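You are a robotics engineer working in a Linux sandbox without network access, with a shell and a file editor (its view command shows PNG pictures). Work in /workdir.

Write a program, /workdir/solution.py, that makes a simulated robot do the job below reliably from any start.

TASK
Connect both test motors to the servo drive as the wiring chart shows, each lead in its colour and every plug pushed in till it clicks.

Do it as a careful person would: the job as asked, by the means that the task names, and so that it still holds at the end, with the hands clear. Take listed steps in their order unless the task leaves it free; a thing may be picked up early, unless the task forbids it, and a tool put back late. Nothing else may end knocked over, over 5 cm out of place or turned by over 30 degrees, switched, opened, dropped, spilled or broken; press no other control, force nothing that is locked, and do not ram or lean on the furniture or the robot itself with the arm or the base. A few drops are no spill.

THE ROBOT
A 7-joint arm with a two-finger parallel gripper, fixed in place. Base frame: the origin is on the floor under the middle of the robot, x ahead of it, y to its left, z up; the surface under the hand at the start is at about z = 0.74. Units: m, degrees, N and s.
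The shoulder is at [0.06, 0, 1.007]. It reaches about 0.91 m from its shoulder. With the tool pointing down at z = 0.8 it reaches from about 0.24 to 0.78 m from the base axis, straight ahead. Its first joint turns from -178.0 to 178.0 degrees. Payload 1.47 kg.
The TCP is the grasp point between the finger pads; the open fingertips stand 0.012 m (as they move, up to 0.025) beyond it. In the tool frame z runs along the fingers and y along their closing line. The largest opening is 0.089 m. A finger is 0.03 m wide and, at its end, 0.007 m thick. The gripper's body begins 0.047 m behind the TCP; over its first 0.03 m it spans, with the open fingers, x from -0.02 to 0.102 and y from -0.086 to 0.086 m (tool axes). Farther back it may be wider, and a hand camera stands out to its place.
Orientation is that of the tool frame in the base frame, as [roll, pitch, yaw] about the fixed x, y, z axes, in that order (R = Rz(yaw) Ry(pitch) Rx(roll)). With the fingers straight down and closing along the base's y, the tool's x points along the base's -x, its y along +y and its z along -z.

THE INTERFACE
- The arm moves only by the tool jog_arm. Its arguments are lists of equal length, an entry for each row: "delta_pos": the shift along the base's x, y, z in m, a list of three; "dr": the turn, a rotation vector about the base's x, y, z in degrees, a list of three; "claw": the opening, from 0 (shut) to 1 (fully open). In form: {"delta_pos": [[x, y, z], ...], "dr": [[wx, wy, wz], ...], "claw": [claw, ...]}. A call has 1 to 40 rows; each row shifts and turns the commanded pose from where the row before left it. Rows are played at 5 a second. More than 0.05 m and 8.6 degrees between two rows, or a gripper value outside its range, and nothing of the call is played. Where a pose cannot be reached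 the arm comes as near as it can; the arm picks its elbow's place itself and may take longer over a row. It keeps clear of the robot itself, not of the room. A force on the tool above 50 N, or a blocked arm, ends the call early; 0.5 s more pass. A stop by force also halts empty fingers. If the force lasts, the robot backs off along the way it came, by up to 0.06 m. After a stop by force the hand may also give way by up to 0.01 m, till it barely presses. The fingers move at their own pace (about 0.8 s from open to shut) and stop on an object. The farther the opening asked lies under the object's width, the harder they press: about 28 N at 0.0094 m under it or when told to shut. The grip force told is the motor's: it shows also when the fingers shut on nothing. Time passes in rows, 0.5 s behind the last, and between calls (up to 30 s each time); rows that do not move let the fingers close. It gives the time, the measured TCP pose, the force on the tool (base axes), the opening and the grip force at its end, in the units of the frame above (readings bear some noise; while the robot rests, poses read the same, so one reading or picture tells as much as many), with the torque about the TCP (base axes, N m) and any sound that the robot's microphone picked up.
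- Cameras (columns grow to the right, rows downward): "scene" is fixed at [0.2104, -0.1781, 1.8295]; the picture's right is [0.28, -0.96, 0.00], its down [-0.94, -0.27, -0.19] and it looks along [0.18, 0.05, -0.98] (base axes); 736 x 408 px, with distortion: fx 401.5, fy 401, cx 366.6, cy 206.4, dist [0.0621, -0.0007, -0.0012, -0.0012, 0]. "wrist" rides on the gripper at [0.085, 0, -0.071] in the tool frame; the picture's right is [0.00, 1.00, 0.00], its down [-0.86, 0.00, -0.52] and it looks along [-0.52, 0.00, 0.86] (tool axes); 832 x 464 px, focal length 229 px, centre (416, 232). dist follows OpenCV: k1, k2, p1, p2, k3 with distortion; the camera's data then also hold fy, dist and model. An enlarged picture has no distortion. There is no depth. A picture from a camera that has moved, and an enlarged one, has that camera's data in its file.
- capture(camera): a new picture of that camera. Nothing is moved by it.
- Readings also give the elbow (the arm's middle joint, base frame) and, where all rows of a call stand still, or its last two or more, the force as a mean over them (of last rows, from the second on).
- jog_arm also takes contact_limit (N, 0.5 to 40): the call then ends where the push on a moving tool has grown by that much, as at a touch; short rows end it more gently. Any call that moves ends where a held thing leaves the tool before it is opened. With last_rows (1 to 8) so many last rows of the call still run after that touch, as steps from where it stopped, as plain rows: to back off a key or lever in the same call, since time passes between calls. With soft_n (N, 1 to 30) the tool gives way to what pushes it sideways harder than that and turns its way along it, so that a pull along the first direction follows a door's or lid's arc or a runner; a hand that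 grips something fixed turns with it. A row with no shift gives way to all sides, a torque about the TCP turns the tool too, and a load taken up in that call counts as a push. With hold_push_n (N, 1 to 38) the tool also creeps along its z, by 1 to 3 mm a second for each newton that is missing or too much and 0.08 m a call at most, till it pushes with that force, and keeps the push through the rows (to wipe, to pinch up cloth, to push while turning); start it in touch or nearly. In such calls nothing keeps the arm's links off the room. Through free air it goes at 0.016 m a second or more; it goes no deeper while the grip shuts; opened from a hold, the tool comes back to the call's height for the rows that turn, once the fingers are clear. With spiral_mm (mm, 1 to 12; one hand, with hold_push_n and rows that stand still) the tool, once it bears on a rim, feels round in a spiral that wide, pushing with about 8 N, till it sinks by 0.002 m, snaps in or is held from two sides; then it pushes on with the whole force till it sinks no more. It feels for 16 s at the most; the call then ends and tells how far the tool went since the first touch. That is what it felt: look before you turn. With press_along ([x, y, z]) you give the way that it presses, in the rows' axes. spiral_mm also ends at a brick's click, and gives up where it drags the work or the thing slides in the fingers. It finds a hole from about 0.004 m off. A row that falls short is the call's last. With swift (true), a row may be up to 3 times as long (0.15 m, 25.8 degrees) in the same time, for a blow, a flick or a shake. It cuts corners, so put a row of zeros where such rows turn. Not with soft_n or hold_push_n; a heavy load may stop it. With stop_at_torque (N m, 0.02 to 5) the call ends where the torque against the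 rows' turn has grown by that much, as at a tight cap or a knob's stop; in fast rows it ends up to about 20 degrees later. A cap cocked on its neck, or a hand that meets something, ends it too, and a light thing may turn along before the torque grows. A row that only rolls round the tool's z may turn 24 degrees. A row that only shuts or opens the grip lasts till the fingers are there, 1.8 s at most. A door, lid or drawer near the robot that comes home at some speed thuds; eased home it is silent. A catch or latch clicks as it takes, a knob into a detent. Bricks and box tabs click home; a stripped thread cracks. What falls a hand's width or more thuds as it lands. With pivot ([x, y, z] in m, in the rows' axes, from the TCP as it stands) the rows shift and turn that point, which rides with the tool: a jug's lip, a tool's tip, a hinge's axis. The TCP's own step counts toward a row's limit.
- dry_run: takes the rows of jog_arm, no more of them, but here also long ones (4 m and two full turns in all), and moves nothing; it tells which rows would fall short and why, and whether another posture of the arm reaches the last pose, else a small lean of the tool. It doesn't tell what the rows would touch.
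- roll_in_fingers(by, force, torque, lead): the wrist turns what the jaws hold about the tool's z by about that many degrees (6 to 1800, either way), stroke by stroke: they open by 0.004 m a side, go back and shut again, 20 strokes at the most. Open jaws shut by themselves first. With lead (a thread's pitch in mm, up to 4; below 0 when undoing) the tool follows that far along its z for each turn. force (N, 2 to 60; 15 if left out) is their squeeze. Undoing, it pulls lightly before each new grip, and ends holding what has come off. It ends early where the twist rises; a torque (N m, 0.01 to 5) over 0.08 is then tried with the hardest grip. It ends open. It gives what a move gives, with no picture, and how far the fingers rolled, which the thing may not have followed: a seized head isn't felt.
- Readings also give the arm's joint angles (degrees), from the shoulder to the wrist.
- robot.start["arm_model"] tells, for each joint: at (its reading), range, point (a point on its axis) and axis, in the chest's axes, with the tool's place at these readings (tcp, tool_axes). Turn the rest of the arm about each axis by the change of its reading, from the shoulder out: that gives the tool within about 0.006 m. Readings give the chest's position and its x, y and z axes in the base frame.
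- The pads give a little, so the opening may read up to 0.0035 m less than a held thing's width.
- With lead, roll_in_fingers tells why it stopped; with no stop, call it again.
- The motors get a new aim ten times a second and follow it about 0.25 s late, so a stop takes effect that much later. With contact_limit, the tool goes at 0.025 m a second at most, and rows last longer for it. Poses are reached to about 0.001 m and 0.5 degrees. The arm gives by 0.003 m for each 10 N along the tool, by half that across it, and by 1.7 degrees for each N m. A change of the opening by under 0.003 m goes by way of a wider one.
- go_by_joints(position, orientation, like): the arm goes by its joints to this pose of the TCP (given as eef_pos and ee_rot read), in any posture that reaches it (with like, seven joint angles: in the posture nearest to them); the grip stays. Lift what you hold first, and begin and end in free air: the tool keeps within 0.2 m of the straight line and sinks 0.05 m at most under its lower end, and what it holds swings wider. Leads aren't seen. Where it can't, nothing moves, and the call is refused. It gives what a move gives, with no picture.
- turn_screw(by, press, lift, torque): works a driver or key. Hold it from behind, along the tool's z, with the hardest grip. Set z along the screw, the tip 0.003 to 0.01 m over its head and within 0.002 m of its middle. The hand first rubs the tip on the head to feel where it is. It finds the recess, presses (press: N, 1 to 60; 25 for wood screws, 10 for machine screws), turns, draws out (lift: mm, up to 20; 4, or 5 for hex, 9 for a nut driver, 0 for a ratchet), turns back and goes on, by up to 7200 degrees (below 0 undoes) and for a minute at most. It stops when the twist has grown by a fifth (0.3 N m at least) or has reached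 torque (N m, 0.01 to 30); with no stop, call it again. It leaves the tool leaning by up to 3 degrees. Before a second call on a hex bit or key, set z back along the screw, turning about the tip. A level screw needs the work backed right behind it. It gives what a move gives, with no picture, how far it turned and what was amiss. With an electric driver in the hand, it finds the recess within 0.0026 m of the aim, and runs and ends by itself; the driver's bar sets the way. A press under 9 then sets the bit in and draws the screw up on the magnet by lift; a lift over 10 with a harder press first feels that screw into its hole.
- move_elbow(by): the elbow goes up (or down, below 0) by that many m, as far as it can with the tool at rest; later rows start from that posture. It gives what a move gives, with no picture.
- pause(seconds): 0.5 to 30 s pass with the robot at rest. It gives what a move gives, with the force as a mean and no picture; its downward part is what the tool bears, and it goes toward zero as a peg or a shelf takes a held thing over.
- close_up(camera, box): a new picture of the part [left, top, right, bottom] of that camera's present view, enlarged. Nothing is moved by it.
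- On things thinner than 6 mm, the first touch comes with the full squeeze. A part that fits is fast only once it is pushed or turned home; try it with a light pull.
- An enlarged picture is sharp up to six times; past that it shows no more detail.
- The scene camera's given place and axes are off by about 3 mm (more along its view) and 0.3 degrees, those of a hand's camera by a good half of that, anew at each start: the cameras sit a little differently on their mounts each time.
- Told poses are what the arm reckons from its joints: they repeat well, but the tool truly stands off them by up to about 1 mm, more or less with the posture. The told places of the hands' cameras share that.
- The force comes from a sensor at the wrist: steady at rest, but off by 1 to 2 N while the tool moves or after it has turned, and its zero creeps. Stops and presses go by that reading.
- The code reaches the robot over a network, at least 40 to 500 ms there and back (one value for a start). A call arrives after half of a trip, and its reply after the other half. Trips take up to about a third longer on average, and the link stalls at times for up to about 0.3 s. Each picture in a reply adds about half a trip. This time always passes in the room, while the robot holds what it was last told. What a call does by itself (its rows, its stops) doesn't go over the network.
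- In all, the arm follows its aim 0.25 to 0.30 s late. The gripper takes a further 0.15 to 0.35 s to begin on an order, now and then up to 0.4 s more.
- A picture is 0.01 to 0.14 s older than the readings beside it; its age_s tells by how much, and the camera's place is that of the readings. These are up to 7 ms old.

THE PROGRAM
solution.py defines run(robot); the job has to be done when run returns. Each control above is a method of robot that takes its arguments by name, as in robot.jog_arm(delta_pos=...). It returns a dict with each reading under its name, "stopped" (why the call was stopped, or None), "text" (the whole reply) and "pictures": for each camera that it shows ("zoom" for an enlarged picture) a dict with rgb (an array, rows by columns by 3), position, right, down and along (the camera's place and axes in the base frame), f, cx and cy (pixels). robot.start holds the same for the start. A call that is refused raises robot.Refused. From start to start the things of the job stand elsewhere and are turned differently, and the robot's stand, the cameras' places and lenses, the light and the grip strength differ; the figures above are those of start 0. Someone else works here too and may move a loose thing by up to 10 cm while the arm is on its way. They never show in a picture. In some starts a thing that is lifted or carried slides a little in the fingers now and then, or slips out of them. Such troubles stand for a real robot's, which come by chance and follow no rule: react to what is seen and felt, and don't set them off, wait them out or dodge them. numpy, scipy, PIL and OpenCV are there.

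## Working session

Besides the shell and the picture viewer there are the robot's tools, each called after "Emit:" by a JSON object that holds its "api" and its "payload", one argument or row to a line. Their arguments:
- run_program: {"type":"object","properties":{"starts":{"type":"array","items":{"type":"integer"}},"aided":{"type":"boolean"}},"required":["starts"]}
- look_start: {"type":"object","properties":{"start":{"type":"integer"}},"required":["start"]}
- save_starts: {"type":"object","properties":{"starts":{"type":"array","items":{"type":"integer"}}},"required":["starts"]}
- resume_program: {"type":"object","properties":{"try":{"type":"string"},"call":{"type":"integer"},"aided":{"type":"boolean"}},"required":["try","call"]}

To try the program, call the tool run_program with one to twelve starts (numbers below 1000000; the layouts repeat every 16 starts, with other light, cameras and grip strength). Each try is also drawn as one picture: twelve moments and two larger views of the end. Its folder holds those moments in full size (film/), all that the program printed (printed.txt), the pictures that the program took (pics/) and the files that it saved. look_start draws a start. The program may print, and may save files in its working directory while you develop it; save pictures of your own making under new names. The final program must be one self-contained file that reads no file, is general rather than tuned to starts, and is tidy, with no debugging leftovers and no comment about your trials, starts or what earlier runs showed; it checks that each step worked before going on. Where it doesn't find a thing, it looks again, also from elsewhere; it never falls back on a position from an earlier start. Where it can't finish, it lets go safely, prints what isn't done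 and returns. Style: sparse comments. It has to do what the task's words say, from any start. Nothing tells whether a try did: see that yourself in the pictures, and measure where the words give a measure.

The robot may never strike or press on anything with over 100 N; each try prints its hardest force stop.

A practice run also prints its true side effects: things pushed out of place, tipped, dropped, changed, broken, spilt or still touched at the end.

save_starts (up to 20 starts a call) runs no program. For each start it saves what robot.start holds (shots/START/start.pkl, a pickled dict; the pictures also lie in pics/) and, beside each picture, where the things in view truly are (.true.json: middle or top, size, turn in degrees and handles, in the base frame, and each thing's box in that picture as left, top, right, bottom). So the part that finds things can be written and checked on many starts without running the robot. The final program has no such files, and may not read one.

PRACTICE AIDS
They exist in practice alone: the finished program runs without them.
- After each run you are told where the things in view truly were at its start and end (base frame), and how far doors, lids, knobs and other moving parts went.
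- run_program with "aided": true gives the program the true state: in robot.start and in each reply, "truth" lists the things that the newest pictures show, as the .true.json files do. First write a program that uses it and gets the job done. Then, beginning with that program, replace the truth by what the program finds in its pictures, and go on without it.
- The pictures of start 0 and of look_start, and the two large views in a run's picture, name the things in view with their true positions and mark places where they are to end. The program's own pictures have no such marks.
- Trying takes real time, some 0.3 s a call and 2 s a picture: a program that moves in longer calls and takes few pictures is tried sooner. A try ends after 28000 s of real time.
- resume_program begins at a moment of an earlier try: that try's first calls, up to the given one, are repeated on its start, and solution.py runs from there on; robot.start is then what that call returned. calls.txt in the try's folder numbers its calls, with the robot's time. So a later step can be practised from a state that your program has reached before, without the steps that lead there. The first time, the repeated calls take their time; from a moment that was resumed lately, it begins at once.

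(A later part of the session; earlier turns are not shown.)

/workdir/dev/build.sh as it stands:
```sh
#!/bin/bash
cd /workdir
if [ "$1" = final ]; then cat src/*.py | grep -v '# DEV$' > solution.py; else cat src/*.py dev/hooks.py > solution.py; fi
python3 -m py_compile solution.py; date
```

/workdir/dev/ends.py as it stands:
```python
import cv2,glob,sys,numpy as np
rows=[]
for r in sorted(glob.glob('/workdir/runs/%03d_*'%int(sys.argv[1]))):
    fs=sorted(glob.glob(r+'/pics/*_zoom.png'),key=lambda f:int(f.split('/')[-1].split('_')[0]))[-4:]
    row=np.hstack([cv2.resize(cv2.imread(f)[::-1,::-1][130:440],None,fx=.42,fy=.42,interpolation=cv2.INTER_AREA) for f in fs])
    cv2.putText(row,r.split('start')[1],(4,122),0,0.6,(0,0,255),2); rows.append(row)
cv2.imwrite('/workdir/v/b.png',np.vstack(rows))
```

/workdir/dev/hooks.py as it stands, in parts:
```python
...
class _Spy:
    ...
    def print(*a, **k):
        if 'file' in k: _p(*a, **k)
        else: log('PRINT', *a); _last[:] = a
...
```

Emit:
{"api": "resume_program", "payload": {
  "try": "034_start244",
  "call": 342
}}

```text
start 244: the program ran to its end; ended at 1101 s after 198 calls; force stops 0; side effects: none; picture: runs/035_start244/film.png
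truly, at the start (base frame, m): purple brake lead middle [0.125, 0.609, 0.749]; purple plug middle [0.232, 0.668, 0.746], turned -81.0 degrees; purple plug middle [0.245, 0.589, 0.746], turned -81.0 degrees; orange power lead middle [0.113, 0.429, 0.744]; orange plug middle [0.115, 0.552, 0.748], turned -20.0 degrees; orange plug middle [0.19, 0.525, 0.748], turned -20.0 degrees; green encoder lead middle [0.238, 0.47, 0.743]; green plug middle [0.333, 0.558, 0.746], turned -74.0 degrees; green plug middle [0.354, 0.481, 0.746], turned -74.0 degrees; orange power lead middle [0.376, 0.334, 0.744]; orange plug middle [0.421, 0.449, 0.748], turned -40.0 degrees; orange plug middle [0.482, 0.397, 0.748], turned -40.0 degrees; green encoder lead middle [0.487, 0.169, 0.745]; green plug middle [0.597, 0.227, 0.746], turned -80.0 degrees; green plug middle [0.609, 0.148, 0.746], turned -80.0 degrees; purple brake lead middle [0.444, 0.198, 0.744]
truly, at the end (base frame, m): purple brake lead middle [0.225, 0.569, 0.763]; purple plug middle [0.248, 0.704, 0.782], turned -45.0 degrees; purple plug middle [0.361, 0.591, 0.782], turned -45.0 degrees; orange power lead middle [0.235, 0.578, 0.773]; orange plug middle [0.213, 0.739, 0.782], turned -44.0 degrees; orange plug middle [0.396, 0.556, 0.782], turned -46.0 degrees; green encoder lead middle [0.289, 0.515, 0.761]; green plug middle [0.283, 0.669, 0.781], turned -45.0 degrees; green plug middle [0.431, 0.52, 0.782], turned -45.0 degrees; orange power lead middle [0.462, 0.341, 0.766]; orange plug middle [0.467, 0.485, 0.782], turned -45.0 degrees; orange plug middle [0.615, 0.336, 0.782], turned -45.0 degrees; green encoder lead middle [0.529, 0.289, 0.771]; green plug middle [0.503, 0.449, 0.782], turned -43.0 degrees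; green plug middle [0.686, 0.266, 0.782], turned -45.0 degrees; purple brake lead middle [0.516, 0.318, 0.77]
All twelve plugs have clicked in as the chart shows.
```

```bash
cd /workdir && grep "inspect\|PRESS\|DRAWN\|pressed\|TROUBLE\|depth\|heard\|reach" runs/035_start244/log.txt | python3 -c "
import sys
for l in sys.stdin:
    w=l.split()
    if w[0]!='inspect': print(l.strip()[:170])
    else: print(''.join(x[:1] if x in('left','right') else x for x in w[1:-3])+':%.1f'%(float(w[-3])*1000),end=' ')
print()"
```

```text
#7 jog t 696.4 [0.2032, 0.725, 0.7991] F [1.0, -0.8, 0.1] w 0.0168 J [51, 64, 47, 66, -53, 51, -120]  heard: pop
DRAWN 0 [-0.0108, 0.0003, 0.0003] 14.0443
#12 jog t 704.6 [0.3646, 0.3033, 1.0076] F [1.2, 0.9, -0.4] w 0.0267 J [-70, 39, 126, 134, -41, 59, -113]  heard: thud
DRAWN 11 [-0.0024, -0.0001, 0.0002] 0.0
#29 jog t 750.8 [0.385, 0.5427, 0.7988] F [0.3, -0.2, 0.1] w 0.0164 J [21, 58, 56, 81, -50, 66, -139]  heard: pop
DRAWN 4 [-0.0097, -0.0001, 0.0] 0.0
lPWR:-78.0 lBRK:-1.2 lENC:0.8 X1:-0.6 X2:26.6 X3:-0.7 X4:-0.6 X5:-0.7 X6:-0.5 rPWR:-1.2 rBRK:-1.0 rENC:1.4 PRESS left ENC True [-0.0248, 0.2349, 0.8002]
pressed [-0.0242, 0.2349, 0.8005] [-0.07, -0.4951, 0.1]
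#94 dry every row is in reach
#99 jog t 887.4 [0.392, 0.5499, 0.799] F [-1.4, -3.2, 0.6] w 0.0164 J [23, 56, 52, 82, -49, 62, -140] 18.0 heard: snap stopped in row 12: the force on the tool changed by
depth 0.0112 [-3.2508, -1.2776, 0.6] heard: snap
#115 dry every row is in reach
#120 jog t 928.7 [0.2075, 0.7324, 0.8012] F [-5.9, -14.8, 1.7] w 0.0164 J [57, 65, 44, 61, -60, 57, -117] 18.0 heard: snap
depth 0.0106 [-14.6278, -6.3149, 1.7] heard: snap
lPWR:-0.1 lBRK:-1.3 lENC:-0.1 X1:-0.6 X2:-0.7 X3:-0.7 X4:-0.6 X5:-0.6 X6:-0.6 rPWR:-1.3 rBRK:-1.1 rENC:1.3 PRESS left PWR True [-0.0239, 0.3315, 0.7997]
pressed [-0.0234, 0.3316, 0.7999] [-0.4236, -0.4249, 0.0]
lPWR:-0.6 lBRK:-1.3 lENC:-0.2 X1:-0.7 X2:-0.8 X3:-0.9 X4:-0.6 X5:-0.7 X6:-0.6 rPWR:-1.3 rBRK:-1.1 rENC:1.3 PRESS left ENC True [-0.0234, 0.2349, 0.7989]
pressed [-0.023, 0.2347, 0.7993] [-0.0004, 0.2828, 0.0]
lPWR:-0.2 lBRK:-0.8 lENC:0.1 X1:-0.4 X2:-0.5 X3:-0.6 X4:-0.7 X5:-0.7 X6:-0.7 rPWR:-1.6 rBRK:-1.4 rENC:1.0 PRESS right ENC True [-0.025, -0.3356, 0.7995]
pressed [-0.022, -0.3355, 0.7999] [-2.4727, -1.4886, 0.6]
rPWR:-1.2 rBRK:-0.9 rENC:-1.1 X4:-1.2 X5:-1.1 X6:-1.0 X1:-1.1 X2:-1.3 X3:-1.2 lPWR:-0.9 lBRK:-1.6 lENC:-0.6 
```

```bash
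cd /workdir && bash dev/build.sh final && python3 dev/lint.py && cp -r src /tmp/src_036 && cp solution.py /tmp/solution_036.py && md5sum solution.py
```

```text
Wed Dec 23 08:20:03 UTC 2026
other attrs ['INK', 'Refused', 'as_euler', 'as_matrix', 'as_rotvec', 'close_up', 'dry_run', 'from_iterable', 'go_by_joints', 'jog_arm', 'sliding_window_view', 'start', 'stride_tricks', 'x']
1657 lines
b998963fd12bba8e354a6f1c91bb9b86  solution.py
```

Emit:
{"api": "run_program", "payload": {
  "starts": [256,257,258,259,260,261,262,263,264,265,266,267]
}}

```text
start 256: the program ran to its end; ended at 743 s after 423 calls; force stops 0; side effects: none; picture: runs/036_start256/film.png
truly, at the start (base frame, m): purple brake lead middle [0.394, 0.103, 0.743]; purple plug middle [0.499, 0.17, 0.746], turned -77.0 degrees; purple plug middle [0.518, 0.092, 0.746], turned -77.0 degrees; orange power lead middle [0.42, 0.219, 0.744]; orange plug middle [0.514, 0.299, 0.748], turned -69.0 degrees; orange plug middle [0.543, 0.224, 0.748], turned -69.0 degrees; green encoder lead middle [0.357, -0.012, 0.743]; green plug middle [0.469, 0.041, 0.746], turned -83.0 degrees; green plug middle [0.478, -0.038, 0.746], turned -83.0 degrees; orange power lead middle [0.398, -0.113, 0.746]; orange plug middle [0.519, -0.098, 0.748], turned -101.0 degrees; orange plug middle [0.505, -0.177, 0.748], turned -104.0 degrees; green encoder lead middle [0.379, -0.457, 0.743]; green plug middle [0.469, -0.371, 0.746], turned -65.0 degrees; green plug middle [0.503, -0.443, 0.746], turned -65.0 degrees; purple brake lead middle [0.293, -0.174, 0.743]
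truly, at the end (base frame, m): purple brake lead middle [0.462, 0.141, 0.762]; purple plug middle [0.573, 0.223, 0.782], turned -90.0 degrees; purple plug middle [0.573, 0.062, 0.782], turned -90.0 degrees; orange power lead middle [0.476, 0.143, 0.769]; orange plug middle [0.573, 0.272, 0.782], turned -89.0 degrees; orange plug middle [0.573, 0.013, 0.782], turned -91.0 degrees; green encoder lead middle [0.466, 0.068, 0.769]; green plug middle [0.573, 0.172, 0.782], turned -90.0 degrees; green plug middle [0.573, -0.037, 0.782], turned -90.0 degrees; orange power lead middle [0.468, -0.192, 0.762]; orange plug middle [0.573, -0.088, 0.782], turned -90.0 degrees; orange plug middle [0.573, -0.297, 0.782], turned -90.0 degrees; green encoder lead middle [0.476, -0.267, 0.767]; green plug middle [0.573, -0.138, 0.782], turned -90.0 degrees; green plug middle [0.573, -0.397, 0.782], turned -90.0 degrees; purple brake lead middle [0.461, -0.268, 0.766]
All twelve plugs have clicked in as the chart shows.

start 257: the program ran to its end; ended at 629 s after 342 calls; force stops 0; side effects: none; picture: runs/036_start257/film.png
truly, at the start (base frame, m): purple brake lead middle [0.093, 0.535, 0.743]; purple plug middle [0.193, 0.609, 0.746], turned -73.0 degrees; purple plug middle [0.217, 0.532, 0.746], turned -73.0 degrees; orange power lead middle [0.005, 0.651, 0.744]; orange plug middle [0.108, 0.719, 0.748], turned -76.0 degrees; orange plug middle [0.128, 0.641, 0.748], turned -76.0 degrees; green encoder lead middle [0.239, 0.356, 0.744]; green plug middle [0.3, 0.467, 0.746], turned -48.0 degrees; green plug middle [0.354, 0.4, 0.747], turned -49.0 degrees; orange power lead middle [0.296, 0.321, 0.745]; orange plug middle [0.402, 0.387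, 0.748], turned -77.0 degrees; orange plug middle [0.418, 0.309, 0.748], turned -77.0 degrees; green encoder lead middle [0.445, 0.076, 0.743]; green plug middle [0.521, 0.175, 0.746], turned -55.0 degrees; green plug middle [0.564, 0.108, 0.746], turned -57.0 degrees; purple brake lead middle [0.484, 0.176, 0.744]
truly, at the end (base frame, m): purple brake lead middle [0.181, 0.557, 0.772]; purple plug middle [0.212, 0.669, 0.782], turned -45.0 degrees; purple plug middle [0.325, 0.556, 0.782], turned -45.0 degrees; orange power lead middle [0.198, 0.546, 0.767]; orange plug middle [0.177, 0.704, 0.782], turned -44.0 degrees; orange plug middle [0.36, 0.521, 0.782], turned -47.0 degrees; green encoder lead middle [0.247, 0.485, 0.762]; green plug middle [0.248, 0.633, 0.782], turned -45.0 degrees; green plug middle [0.396, 0.485, 0.782], turned -45.0 degrees; orange power lead middle [0.43, 0.301, 0.765]; orange plug middle [0.432, 0.449, 0.782], turned -45.0 degrees; orange plug middle [0.58, 0.301, 0.782], turned -46.0 degrees; green encoder lead middle [0.49, 0.253, 0.769]; green plug middle [0.467, 0.414, 0.782], turned -45.0 degrees; green plug middle [0.651, 0.23, 0.782], turned -45.0 degrees; purple brake lead middle [0.48, 0.244, 0.763]
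The plug for X3: it is no longer where it was seen.
All twelve plugs have clicked in as the chart shows.

start 258: the program ran to its end; ended at 574 s after 338 calls; force stops 0; side effects: none; picture: runs/036_start258/film.png
truly, at the start (base frame, m): purple brake lead middle [0.306, -0.044, 0.743]; purple plug middle [0.405, 0.031, 0.746], turned -72.0 degrees; purple plug middle [0.431, -0.045, 0.746], turned -72.0 degrees; orange power lead middle [0.284, 0.186, 0.744]; orange plug middle [0.399, 0.231, 0.748], turned -88.0 degrees; orange plug middle [0.402, 0.151, 0.748], turned -88.0 degrees; green encoder lead middle [0.409, -0.002, 0.747]; green plug middle [0.529, -0.007, 0.746], turned -109.0 degrees; green plug middle [0.503, -0.083, 0.746], turned -109.0 degrees; orange power lead middle [0.364, -0.235, 0.744]; orange plug middle [0.459, -0.156, 0.748], turned -69.0 degrees; orange plug middle [0.488, -0.231, 0.748], turned -69.0 degrees; green encoder lead middle [0.416, -0.413, 0.744]; green plug middle [0.54, -0.423, 0.746], turned -113.0 degrees; green plug middle [0.508, -0.497, 0.746], turned -115.0 degrees; purple brake lead middle [0.327, -0.364, 0.743]
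truly, at the end (base frame, m): purple brake lead middle [0.462, 0.091, 0.762]; purple plug middle [0.573, 0.172, 0.782], turned -90.0 degrees; purple plug middle [0.573, 0.012, 0.782], turned -90.0 degrees; orange power lead middle [0.476, 0.092, 0.769]; orange plug middle [0.573, 0.222, 0.782], turned -89.0 degrees; orange plug middle [0.573, -0.038, 0.782], turned -91.0 degrees; green encoder lead middle [0.468, 0.019, 0.763]; green plug middle [0.573, 0.122, 0.782], turned -90.0 degrees; green plug middle [0.573, -0.088, 0.782], turned -90.0 degrees; orange power lead middle [0.467, -0.233, 0.77]; orange plug middle [0.573, -0.138, 0.782], turned -89.0 degrees; orange plug middle [0.573, -0.347, 0.782], turned -93.0 degrees; green encoder lead middle [0.488, -0.325, 0.77]; green plug middle [0.573, -0.188, 0.782], turned -89.0 degrees; green plug middle [0.573, -0.448, 0.782], turned -90.0 degrees; purple brake lead middle [0.472, -0.327, 0.773]
Looking again: the fingertips do not stand out in the picture.
All twelve plugs have clicked in as the chart shows.

start 259: the program ran to its end; ended at 504 s after 309 calls; force stops 0; side effects: none; picture: runs/036_start259/film.png
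truly, at the start (base frame, m): purple brake lead middle [0.376, 0.158, 0.743]; purple plug middle [0.49, 0.209, 0.746], turned -85.0 degrees; purple plug middle [0.497, 0.13, 0.746], turned -85.0 degrees; orange power lead middle [0.395, 0.369, 0.744]; orange plug middle [0.516, 0.393, 0.748], turned -98.0 degrees; orange plug middle [0.505, 0.314, 0.748], turned -98.0 degrees; green encoder lead middle [0.404, 0.065, 0.743]; green plug middle [0.526, 0.095, 0.746], turned -94.0 degrees; green plug middle [0.517, 0.019, 0.746], turned -95.0 degrees; orange power lead middle [0.383, -0.016, 0.746]; orange plug middle [0.502, -0.042, 0.748], turned -120.0 degrees; orange plug middle [0.471, -0.102, 0.748], turned -117.0 degrees; green encoder lead middle [0.4, -0.373, 0.743]; green plug middle [0.504, -0.306, 0.746], turned -76.0 degrees; green plug middle [0.524, -0.383, 0.746], turned -76.0 degrees; purple brake lead middle [0.361, -0.178, 0.743]
truly, at the end (base frame, m): purple brake lead middle [0.462, 0.201, 0.763]; purple plug middle [0.573, 0.272, 0.782], turned -90.0 degrees; purple plug middle [0.573, 0.113, 0.782], turned -91.0 degrees; orange power lead middle [0.477, 0.188, 0.764]; orange plug middle [0.573, 0.322, 0.782], turned -89.0 degrees; orange plug middle [0.573, 0.063, 0.782], turned -91.0 degrees; green encoder lead middle [0.474, 0.136, 0.769]; green plug middle [0.573, 0.222, 0.782], turned -90.0 degrees; green plug middle [0.573, 0.012, 0.782], turned -90.0 degrees; orange power lead middle [0.468, -0.142, 0.762]; orange plug middle [0.573, -0.038, 0.782], turned -90.0 degrees; orange plug middle [0.573, -0.247, 0.782], turned -91.0 degrees; green encoder lead middle [0.476, -0.219, 0.766]; green plug middle [0.573, -0.088, 0.782], turned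 -89.0 degrees; green plug middle [0.573, -0.347, 0.782], turned -91.0 degrees; purple brake lead middle [0.468, -0.226, 0.768]
All twelve plugs have clicked in as the chart shows.

start 260: the program ran to its end; ended at 600 s after 338 calls; force stops 0; side effects: none; picture: runs/036_start260/film.png
truly, at the start (base frame, m): purple brake lead middle [0.125, 0.609, 0.749]; purple plug middle [0.232, 0.668, 0.746], turned -81.0 degrees; purple plug middle [0.245, 0.589, 0.746], turned -81.0 degrees; orange power lead middle [0.113, 0.429, 0.744]; orange plug middle [0.115, 0.552, 0.748], turned -20.0 degrees; orange plug middle [0.19, 0.525, 0.748], turned -20.0 degrees; green encoder lead middle [0.238, 0.47, 0.743]; green plug middle [0.333, 0.558, 0.746], turned -74.0 degrees; green plug middle [0.354, 0.481, 0.746], turned -74.0 degrees; orange power lead middle [0.376, 0.334, 0.744]; orange plug middle [0.421, 0.449, 0.748], turned -40.0 degrees; orange plug middle [0.482, 0.397, 0.748], turned -40.0 degrees; green encoder lead middle [0.487, 0.169, 0.745]; green plug middle [0.597, 0.227, 0.746], turned -80.0 degrees; green plug middle [0.609, 0.148, 0.746], turned -80.0 degrees; purple brake lead middle [0.444, 0.198, 0.744]
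truly, at the end (base frame, m): purple brake lead middle [0.225, 0.57, 0.764]; purple plug middle [0.248, 0.704, 0.782], turned -45.0 degrees; purple plug middle [0.361, 0.591, 0.782], turned -45.0 degrees; orange power lead middle [0.235, 0.578, 0.773]; orange plug middle [0.213, 0.739, 0.782], turned -44.0 degrees; orange plug middle [0.396, 0.556, 0.782], turned -46.0 degrees; green encoder lead middle [0.289, 0.515, 0.762]; green plug middle [0.283, 0.669, 0.782], turned -45.0 degrees; green plug middle [0.431, 0.52, 0.782], turned -45.0 degrees; orange power lead middle [0.463, 0.34, 0.764]; orange plug middle [0.467, 0.484, 0.782], turned -43.0 degrees; orange plug middle [0.615, 0.336, 0.782], turned -45.0 degrees; green encoder lead middle [0.53, 0.288, 0.771]; green plug middle [0.503, 0.449, 0.782], turned -43.0 degrees; green plug middle [0.686, 0.266, 0.782], turned -46.0 degrees; purple brake lead middle [0.518, 0.317, 0.771]
All twelve plugs have clicked in as the chart shows.

start 261: the program ran to its end; ended at 606 s after 306 calls; force stops 0; side effects: none; picture: runs/036_start261/film.png
truly, at the start (base frame, m): purple brake lead middle [0.203, 0.445, 0.743]; purple plug middle [0.275, 0.548, 0.746], turned -53.0 degrees; purple plug middle [0.321, 0.483, 0.746], turned -56.0 degrees; orange power lead middle [0.13, 0.504, 0.746]; orange plug middle [0.165, 0.623, 0.748], turned -34.0 degrees; orange plug middle [0.23, 0.575, 0.748], turned -37.0 degrees; green encoder lead middle [0.336, 0.319, 0.743]; green plug middle [0.347, 0.442, 0.746], turned -24.0 degrees; green plug middle [0.42, 0.41, 0.746], turned -24.0 degrees; orange power lead middle [0.384, 0.174, 0.744]; orange plug middle [0.402, 0.296, 0.748],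 turned -28.0 degrees; orange plug middle [0.473, 0.259, 0.748], turned -27.0 degrees; green encoder lead middle [0.505, 0.058, 0.745]; green plug middle [0.549, 0.173, 0.746], turned -40.0 degrees; green plug middle [0.612, 0.123, 0.746], turned -40.0 degrees; purple brake lead middle [0.48, 0.108, 0.743]
truly, at the end (base frame, m): purple brake lead middle [0.26, 0.464, 0.762]; purple plug middle [0.283, 0.598, 0.782], turned -45.0 degrees; purple plug middle [0.396, 0.485, 0.782], turned -45.0 degrees; orange power lead middle [0.269, 0.473, 0.771]; orange plug middle [0.248, 0.633, 0.782], turned -44.0 degrees; orange plug middle [0.431, 0.45, 0.782], turned -47.0 degrees; green encoder lead middle [0.318, 0.413, 0.765]; green plug middle [0.318, 0.563, 0.782], turned -45.0 degrees; green plug middle [0.467, 0.414, 0.782], turned -45.0 degrees; orange power lead middle [0.501, 0.229, 0.768]; orange plug middle [0.502, 0.379, 0.782], turned -45.0 degrees; orange plug middle [0.651, 0.23, 0.782], turned -45.0 degrees; green encoder lead middle [0.561, 0.182, 0.768]; green plug middle [0.538, 0.343, 0.782], turned -44.0 degrees; green plug middle [0.721, 0.16, 0.782], turned -46.0 degrees; purple brake lead middle [0.552, 0.172, 0.761]
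All twelve plugs have clicked in as the chart shows.

start 262: the program ran to its end; ended at 584 s after 360 calls; force stops 0; side effects: none; picture: runs/036_start262/film.png
truly, at the start (base frame, m): purple brake lead middle [0.329, 0.221, 0.743]; purple plug middle [0.451, 0.199, 0.746], turned -119.0 degrees; purple plug middle [0.412, 0.129, 0.746], turned -119.0 degrees; orange power lead middle [0.321, 0.285, 0.746]; orange plug middle [0.424, 0.353, 0.748], turned -74.0 degrees; orange plug middle [0.443, 0.278, 0.749], turned -76.0 degrees; green encoder lead middle [0.405, 0.09, 0.748]; green plug middle [0.516, 0.133, 0.746], turned -83.0 degrees; green plug middle [0.525, 0.053, 0.746], turned -83.0 degrees; orange power lead middle [0.403, -0.014, 0.744]; orange plug middle [0.525, -0.035, 0.748], turned -118.0 degrees; orange plug middle [0.487, -0.105, 0.748], turned -118.0 degrees; green encoder lead middle [0.356, -0.422, 0.743]; green plug middle [0.44, -0.33, 0.746], turned -61.0 degrees; green plug middle [0.478, -0.4, 0.746], turned -61.0 degrees; purple brake lead middle [0.397, -0.277, 0.743]
truly, at the end (base frame, m): purple brake lead middle [0.461, 0.191, 0.766]; purple plug middle [0.573, 0.272, 0.782], turned -90.0 degrees; purple plug middle [0.573, 0.112, 0.782], turned -90.0 degrees; orange power lead middle [0.476, 0.195, 0.77]; orange plug middle [0.573, 0.321, 0.782], turned -88.0 degrees; orange plug middle [0.573, 0.063, 0.781], turned -92.0 degrees; green encoder lead middle [0.482, 0.14, 0.784]; green plug middle [0.573, 0.222, 0.782], turned -90.0 degrees; green plug middle [0.573, 0.012, 0.781], turned -90.0 degrees; orange power lead middle [0.467, -0.143, 0.766]; orange plug middle [0.573, -0.038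, 0.782], turned -89.0 degrees; orange plug middle [0.573, -0.248, 0.782], turned -90.0 degrees; green encoder lead middle [0.475, -0.218, 0.77]; green plug middle [0.573, -0.088, 0.782], turned -90.0 degrees; green plug middle [0.573, -0.348, 0.782], turned -90.0 degrees; purple brake lead middle [0.462, -0.21, 0.763]
All twelve plugs have clicked in as the chart shows.

start 263: the program ran to its end; ended at 761 s after 352 calls; force stops 0; side effects: none; picture: runs/036_start263/film.png
truly, at the start (base frame, m): purple brake lead middle [0.411, -0.003, 0.744]; purple plug middle [0.52, 0.044, 0.746], turned -88.0 degrees; purple plug middle [0.537, -0.031, 0.746], turned -88.0 degrees; orange power lead middle [0.397, 0.215, 0.744]; orange plug middle [0.516, 0.246, 0.748], turned -95.0 degrees; orange plug middle [0.51, 0.166, 0.748], turned -95.0 degrees; green encoder lead middle [0.42, -0.024, 0.743]; green plug middle [0.544, -0.001, 0.746], turned -99.0 degrees; green plug middle [0.528, -0.079, 0.746], turned -96.0 degrees; orange power lead middle [0.407, -0.123, 0.744]; orange plug middle [0.53, -0.132, 0.748], turned -113.0 degrees; orange plug middle [0.5, -0.206, 0.748], turned -113.0 degrees; green encoder lead middle [0.424, -0.533, 0.743]; green plug middle [0.516, -0.45, 0.746], turned -66.0 degrees; green plug middle [0.548, -0.523, 0.746], turned -66.0 degrees; purple brake lead middle [0.309, -0.239, 0.743]
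truly, at the end (base frame, m): purple brake lead middle [0.466, 0.073, 0.764]; purple plug middle [0.573, 0.172, 0.782], turned -90.0 degrees; purple plug middle [0.573, 0.012, 0.782], turned -90.0 degrees; orange power lead middle [0.475, 0.093, 0.773]; orange plug middle [0.573, 0.222, 0.782], turned -89.0 degrees; orange plug middle [0.573, -0.037, 0.782], turned -91.0 degrees; green encoder lead middle [0.47, 0.034, 0.764]; green plug middle [0.573, 0.122, 0.782], turned -90.0 degrees; green plug middle [0.573, -0.087, 0.782], turned -91.0 degrees; orange power lead middle [0.467, -0.242, 0.766]; orange plug middle [0.573, -0.138, 0.782], turned -90.0 degrees; orange plug middle [0.573, -0.347, 0.782], turned -90.0 degrees; green encoder lead middle [0.475, -0.318, 0.77]; green plug middle [0.573, -0.188, 0.782], turned -90.0 degrees; green plug middle [0.573, -0.447, 0.782], turned -90.0 degrees; purple brake lead middle [0.462, -0.318, 0.762]
All twelve plugs have clicked in as the chart shows.

start 264: the program ran to its end; ended at 501 s after 298 calls; force stops 0; side effects: none; picture: runs/036_start264/film.png
truly, at the start (base frame, m): purple brake lead middle [0.359, 0.194, 0.745]; purple plug middle [0.481, 0.171, 0.746], turned -119.0 degrees; purple plug middle [0.442, 0.101, 0.747], turned -121.0 degrees; orange power lead middle [0.394, 0.33, 0.744]; orange plug middle [0.514, 0.302, 0.748], turned -122.0 degrees; orange plug middle [0.472, 0.234, 0.748], turned -122.0 degrees; green encoder lead middle [0.419, 0.116, 0.743]; green plug middle [0.543, 0.113, 0.746], turned -110.0 degrees; green plug middle [0.515, 0.038, 0.746], turned -110.0 degrees; orange power lead middle [0.401, -0.076, 0.744]; orange plug middle [0.525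, -0.074, 0.748], turned -108.0 degrees; orange plug middle [0.5, -0.15, 0.748], turned -108.0 degrees; green encoder lead middle [0.368, -0.463, 0.743]; green plug middle [0.469, -0.391, 0.746], turned -73.0 degrees; green plug middle [0.492, -0.467, 0.746], turned -73.0 degrees; purple brake lead middle [0.361, -0.241, 0.743]
truly, at the end (base frame, m): purple brake lead middle [0.461, 0.143, 0.766]; purple plug middle [0.573, 0.222, 0.782], turned -90.0 degrees; purple plug middle [0.573, 0.062, 0.782], turned -90.0 degrees; orange power lead middle [0.476, 0.143, 0.767]; orange plug middle [0.573, 0.272, 0.782], turned -89.0 degrees; orange plug middle [0.573, 0.013, 0.782], turned -91.0 degrees; green encoder lead middle [0.468, 0.067, 0.762]; green plug middle [0.573, 0.172, 0.782], turned -90.0 degrees; green plug middle [0.573, -0.038, 0.782], turned -90.0 degrees; orange power lead middle [0.467, -0.193, 0.766]; orange plug middle [0.573, -0.088, 0.782], turned -89.0 degrees; orange plug middle [0.573, -0.298, 0.782], turned -90.0 degrees; green encoder lead middle [0.475, -0.268, 0.771]; green plug middle [0.573, -0.138, 0.782], turned -90.0 degrees; green plug middle [0.573, -0.398, 0.782], turned -90.0 degrees; purple brake lead middle [0.462, -0.266, 0.762]
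All twelve plugs have clicked in as the chart shows.

start 265: the program ran to its end; ended at 597 s after 339 calls; force stops 0; side effects: none; picture: runs/036_start265/film.png
truly, at the start (base frame, m): purple brake lead middle [0.14, 0.37, 0.743]; purple plug middle [0.186, 0.485, 0.746], turned -41.0 degrees; purple plug middle [0.247, 0.433, 0.746], turned -41.0 degrees; orange power lead middle [0.023, 0.548, 0.744]; orange plug middle [0.11, 0.636, 0.748], turned -64.0 degrees; orange plug middle [0.146, 0.564, 0.748], turned -64.0 degrees; green encoder lead middle [0.319, 0.336, 0.743]; green plug middle [0.334, 0.459, 0.746], turned -26.0 degrees; green plug middle [0.406, 0.424, 0.746], turned -26.0 degrees; orange power lead middle [0.37, 0.241, 0.744]; orange plug middle [0.415, 0.358, 0.748], turned -36.0 degrees; orange plug middle [0.472, 0.307, 0.748], turned -41.0 degrees; green encoder lead middle [0.604, 0.042, 0.745]; green plug middle [0.628, 0.158, 0.747], turned -33.0 degrees; green plug middle [0.7, 0.127, 0.746], turned -30.0 degrees; purple brake lead middle [0.531, 0.099, 0.745]
truly, at the end (base frame, m): purple brake lead middle [0.213, 0.515, 0.77]; purple plug middle [0.248, 0.633, 0.782], turned -45.0 degrees; purple plug middle [0.361, 0.52, 0.782], turned -45.0 degrees; orange power lead middle [0.236, 0.507, 0.768]; orange plug middle [0.213, 0.668, 0.782], turned -43.0 degrees; orange plug middle [0.396, 0.485, 0.782], turned -47.0 degrees; green encoder lead middle [0.282, 0.449, 0.764]; green plug middle [0.284, 0.597, 0.782], turned -43.0 degrees; green plug middle [0.431, 0.45, 0.782], turned -46.0 degrees; orange power lead middle [0.466, 0.265, 0.765]; orange plug middle [0.467, 0.414, 0.782],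 turned -44.0 degrees; orange plug middle [0.615, 0.266, 0.782], turned -45.0 degrees; green encoder lead middle [0.526, 0.218, 0.769]; green plug middle [0.502, 0.379, 0.782], turned -44.0 degrees; green plug middle [0.686, 0.195, 0.782], turned -45.0 degrees; purple brake lead middle [0.516, 0.208, 0.763]
All twelve plugs have clicked in as the chart shows.

start 266: the program ran to its end; ended at 600 s after 363 calls; force stops 0; side effects: none; picture: runs/036_start266/film.png
truly, at the start (base frame, m): purple brake lead middle [0.293, 0.158, 0.743]; purple plug middle [0.411, 0.199, 0.746], turned -90.0 degrees; purple plug middle [0.411, 0.119, 0.746], turned -90.0 degrees; orange power lead middle [0.35, 0.374, 0.744]; orange plug middle [0.463, 0.423, 0.748], turned -85.0 degrees; orange plug middle [0.469, 0.344, 0.748], turned -85.0 degrees; green encoder lead middle [0.39, 0.164, 0.746]; green plug middle [0.511, 0.174, 0.746], turned -104.0 degrees; green plug middle [0.491, 0.096, 0.746], turned -104.0 degrees; orange power lead middle [0.411, -0.046, 0.745]; orange plug middle [0.524, 0.005, 0.748], turned -85.0 degrees; orange plug middle [0.531, -0.075, 0.748], turned -85.0 degrees; green encoder lead middle [0.367, -0.389, 0.743]; green plug middle [0.445, -0.292, 0.746], turned -57.0 degrees; green plug middle [0.488, -0.36, 0.746], turned -57.0 degrees; purple brake lead middle [0.317, -0.118, 0.743]
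truly, at the end (base frame, m): purple brake lead middle [0.461, 0.244, 0.765]; purple plug middle [0.573, 0.322, 0.782], turned -90.0 degrees; purple plug middle [0.573, 0.162, 0.782], turned -90.0 degrees; orange power lead middle [0.477, 0.243, 0.765]; orange plug middle [0.573, 0.372, 0.782], turned -89.0 degrees; orange plug middle [0.573, 0.113, 0.782], turned -91.0 degrees; green encoder lead middle [0.469, 0.168, 0.761]; green plug middle [0.573, 0.272, 0.782], turned -89.0 degrees; green plug middle [0.573, 0.062, 0.782], turned -91.0 degrees; orange power lead middle [0.468, -0.102, 0.764]; orange plug middle [0.573, 0.012, 0.781], turned -88.0 degrees; orange plug middle [0.573, -0.198, 0.781], turned -90.0 degrees; green encoder lead middle [0.475, -0.168, 0.771]; green plug middle [0.573, -0.038, 0.782], turned -89.0 degrees; green plug middle [0.573, -0.298, 0.782], turned -90.0 degrees; purple brake lead middle [0.466, -0.147, 0.765]
All twelve plugs have clicked in as the chart shows.

start 267: the program ran to its end; ended at 507 s after 305 calls; force stops 0; side effects: none; picture: runs/036_start267/film.png
truly, at the start (base frame, m): purple brake lead middle [0.393, 0.158, 0.743]; purple plug middle [0.504, 0.215, 0.746], turned -82.0 degrees; purple plug middle [0.516, 0.135, 0.746], turned -82.0 degrees; orange power lead middle [0.326, 0.375, 0.744]; orange plug middle [0.448, 0.355, 0.748], turned -118.0 degrees; orange plug middle [0.41, 0.284, 0.748], turned -118.0 degrees; green encoder lead middle [0.396, 0.038, 0.743]; green plug middle [0.513, 0.078, 0.746], turned -90.0 degrees; green plug middle [0.513, -0.002, 0.746], turned -90.0 degrees; orange power lead middle [0.415, -0.055, 0.75]; orange plug middle [0.538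, -0.053, 0.748], turned -108.0 degrees; orange plug middle [0.513, -0.129, 0.748], turned -108.0 degrees; green encoder lead middle [0.414, -0.41, 0.743]; green plug middle [0.53, -0.365, 0.746], turned -88.0 degrees; green plug middle [0.533, -0.445, 0.746], turned -88.0 degrees; purple brake lead middle [0.292, -0.174, 0.743]
truly, at the end (base frame, m): purple brake lead middle [0.466, 0.214, 0.771]; purple plug middle [0.573, 0.272, 0.782], turned -90.0 degrees; purple plug middle [0.573, 0.112, 0.782], turned -90.0 degrees; orange power lead middle [0.475, 0.193, 0.768]; orange plug middle [0.573, 0.322, 0.782], turned -88.0 degrees; orange plug middle [0.573, 0.063, 0.782], turned -92.0 degrees; green encoder lead middle [0.468, 0.118, 0.763]; green plug middle [0.573, 0.013, 0.782], turned -91.0 degrees; orange power lead middle [0.468, -0.142, 0.765]; orange plug middle [0.573, -0.038, 0.782], turned -90.0 degrees; orange plug middle [0.573, -0.247, 0.782], turned -91.0 degrees; green encoder lead middle [0.476, -0.216, 0.769]; green plug middle [0.573, -0.088, 0.782], turned -90.0 degrees; green plug middle [0.573, -0.347, 0.782], turned -91.0 degrees; purple brake lead middle [0.46, -0.219, 0.769]; purple plug middle [0.573, -0.138, 0.782], turned -90.0 degrees
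All twelve plugs have clicked in as the chart shows.
```

```bash
cd /workdir && python3 dev/ends.py 36
```

```text
(no output)
```

View /workdir/v/b.png

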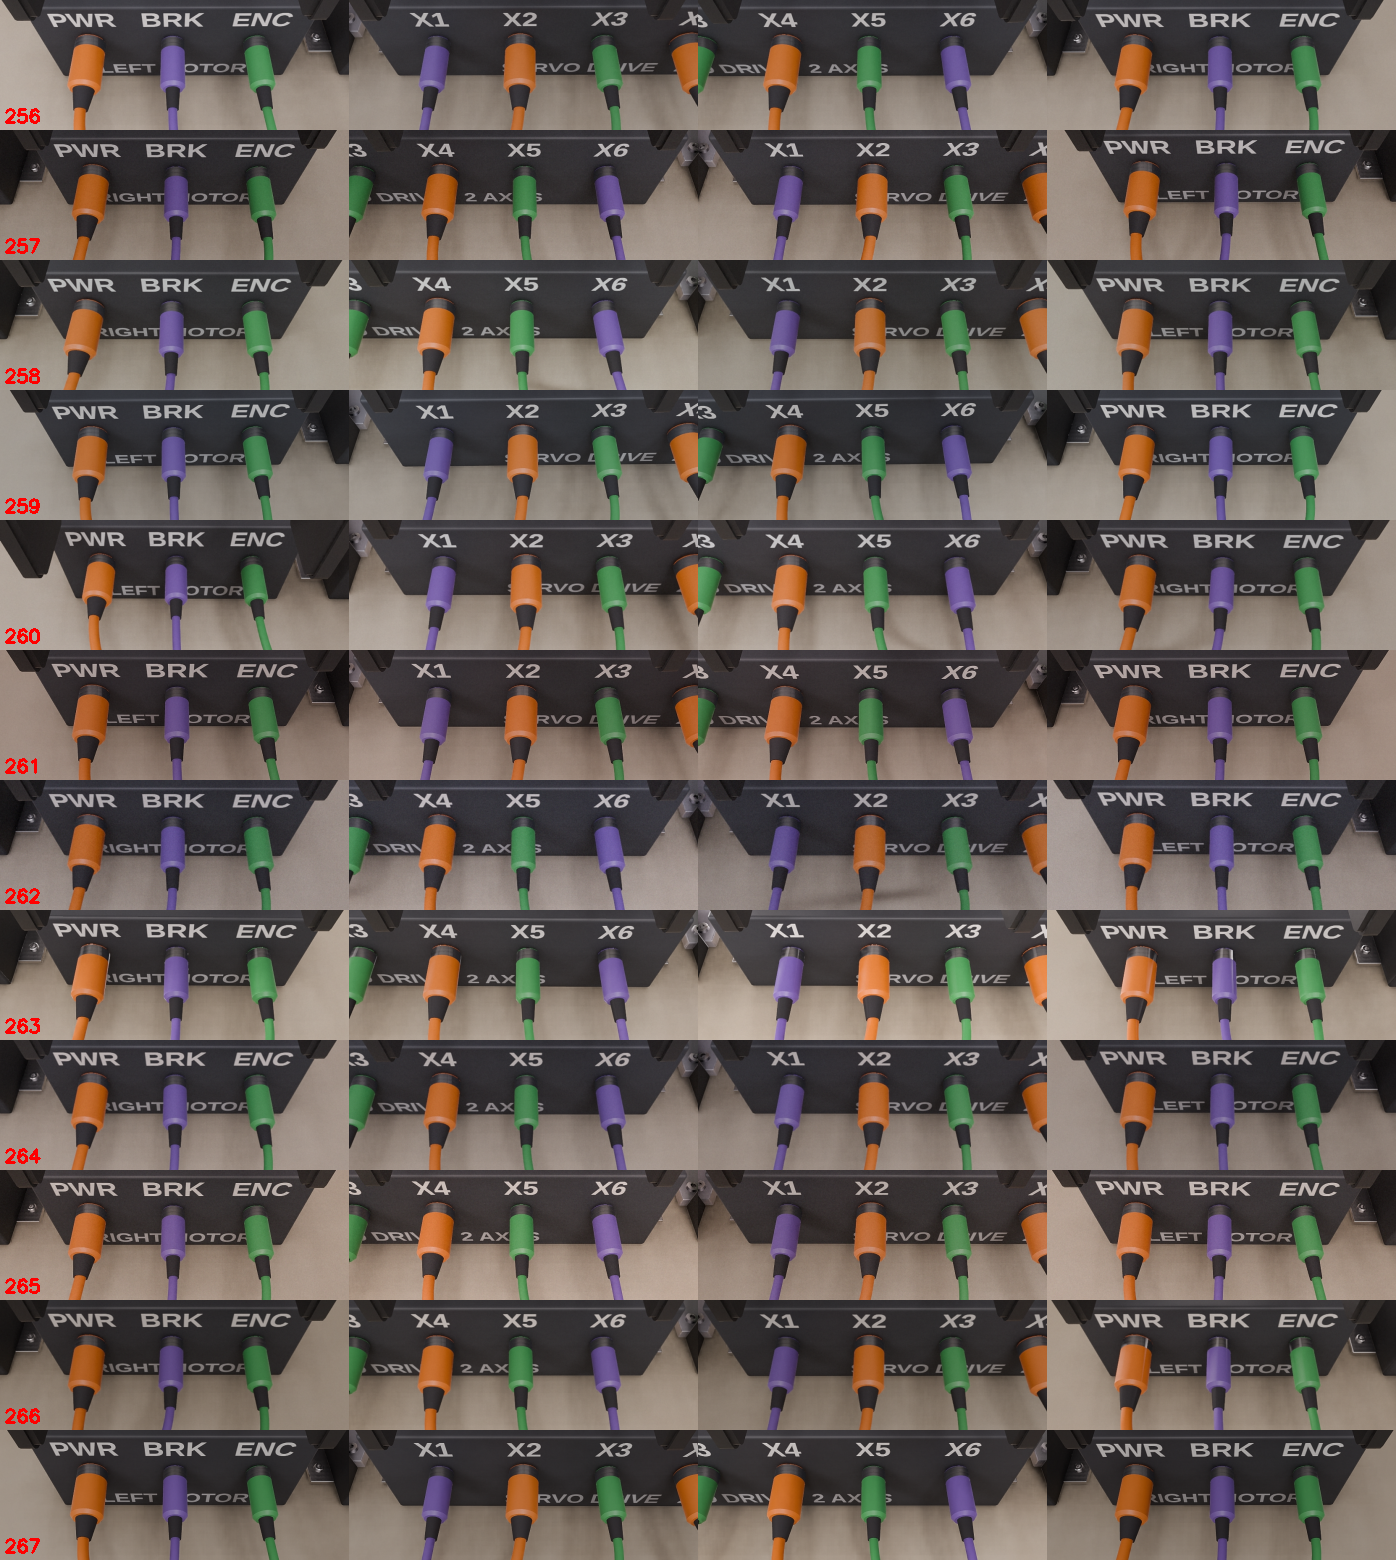

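```bash
cd /workdir && md5sum solution.py && python3 dev/lint.py && wc solution.py && cat dev/ends.py
```

```text
b998963fd12bba8e354a6f1c91bb9b86  solution.py
other attrs ['INK', 'Refused', 'as_euler', 'as_matrix', 'as_rotvec', 'close_up', 'dry_run', 'from_iterable', 'go_by_joints', 'jog_arm', 'sliding_window_view', 'start', 'stride_tricks', 'x']
1657 lines
 1657  9934 83770 solution.py
import cv2,glob,sys,numpy as np
rows=[]
for r in sorted(glob.glob('/workdir/runs/%03d_*'%int(sys.argv[1]))):
    fs=sorted(glob.glob(r+'/pics/*_zoom.png'),key=lambda f:int(f.split('/')[-1].split('_')[0]))[-4:]
    row=np.hstack([cv2.resize(cv2.imread(f)[::-1,::-1][130:440],None,fx=.42,fy=.42,interpolation=cv2.INTER_AREA) for f in fs])
    cv2.putText(row,r.split('start')[1],(4,122),0,0.6,(0,0,255),2); rows.append(row)
cv2.imwrite('/workdir/v/b.png',np.vstack(rows))
```

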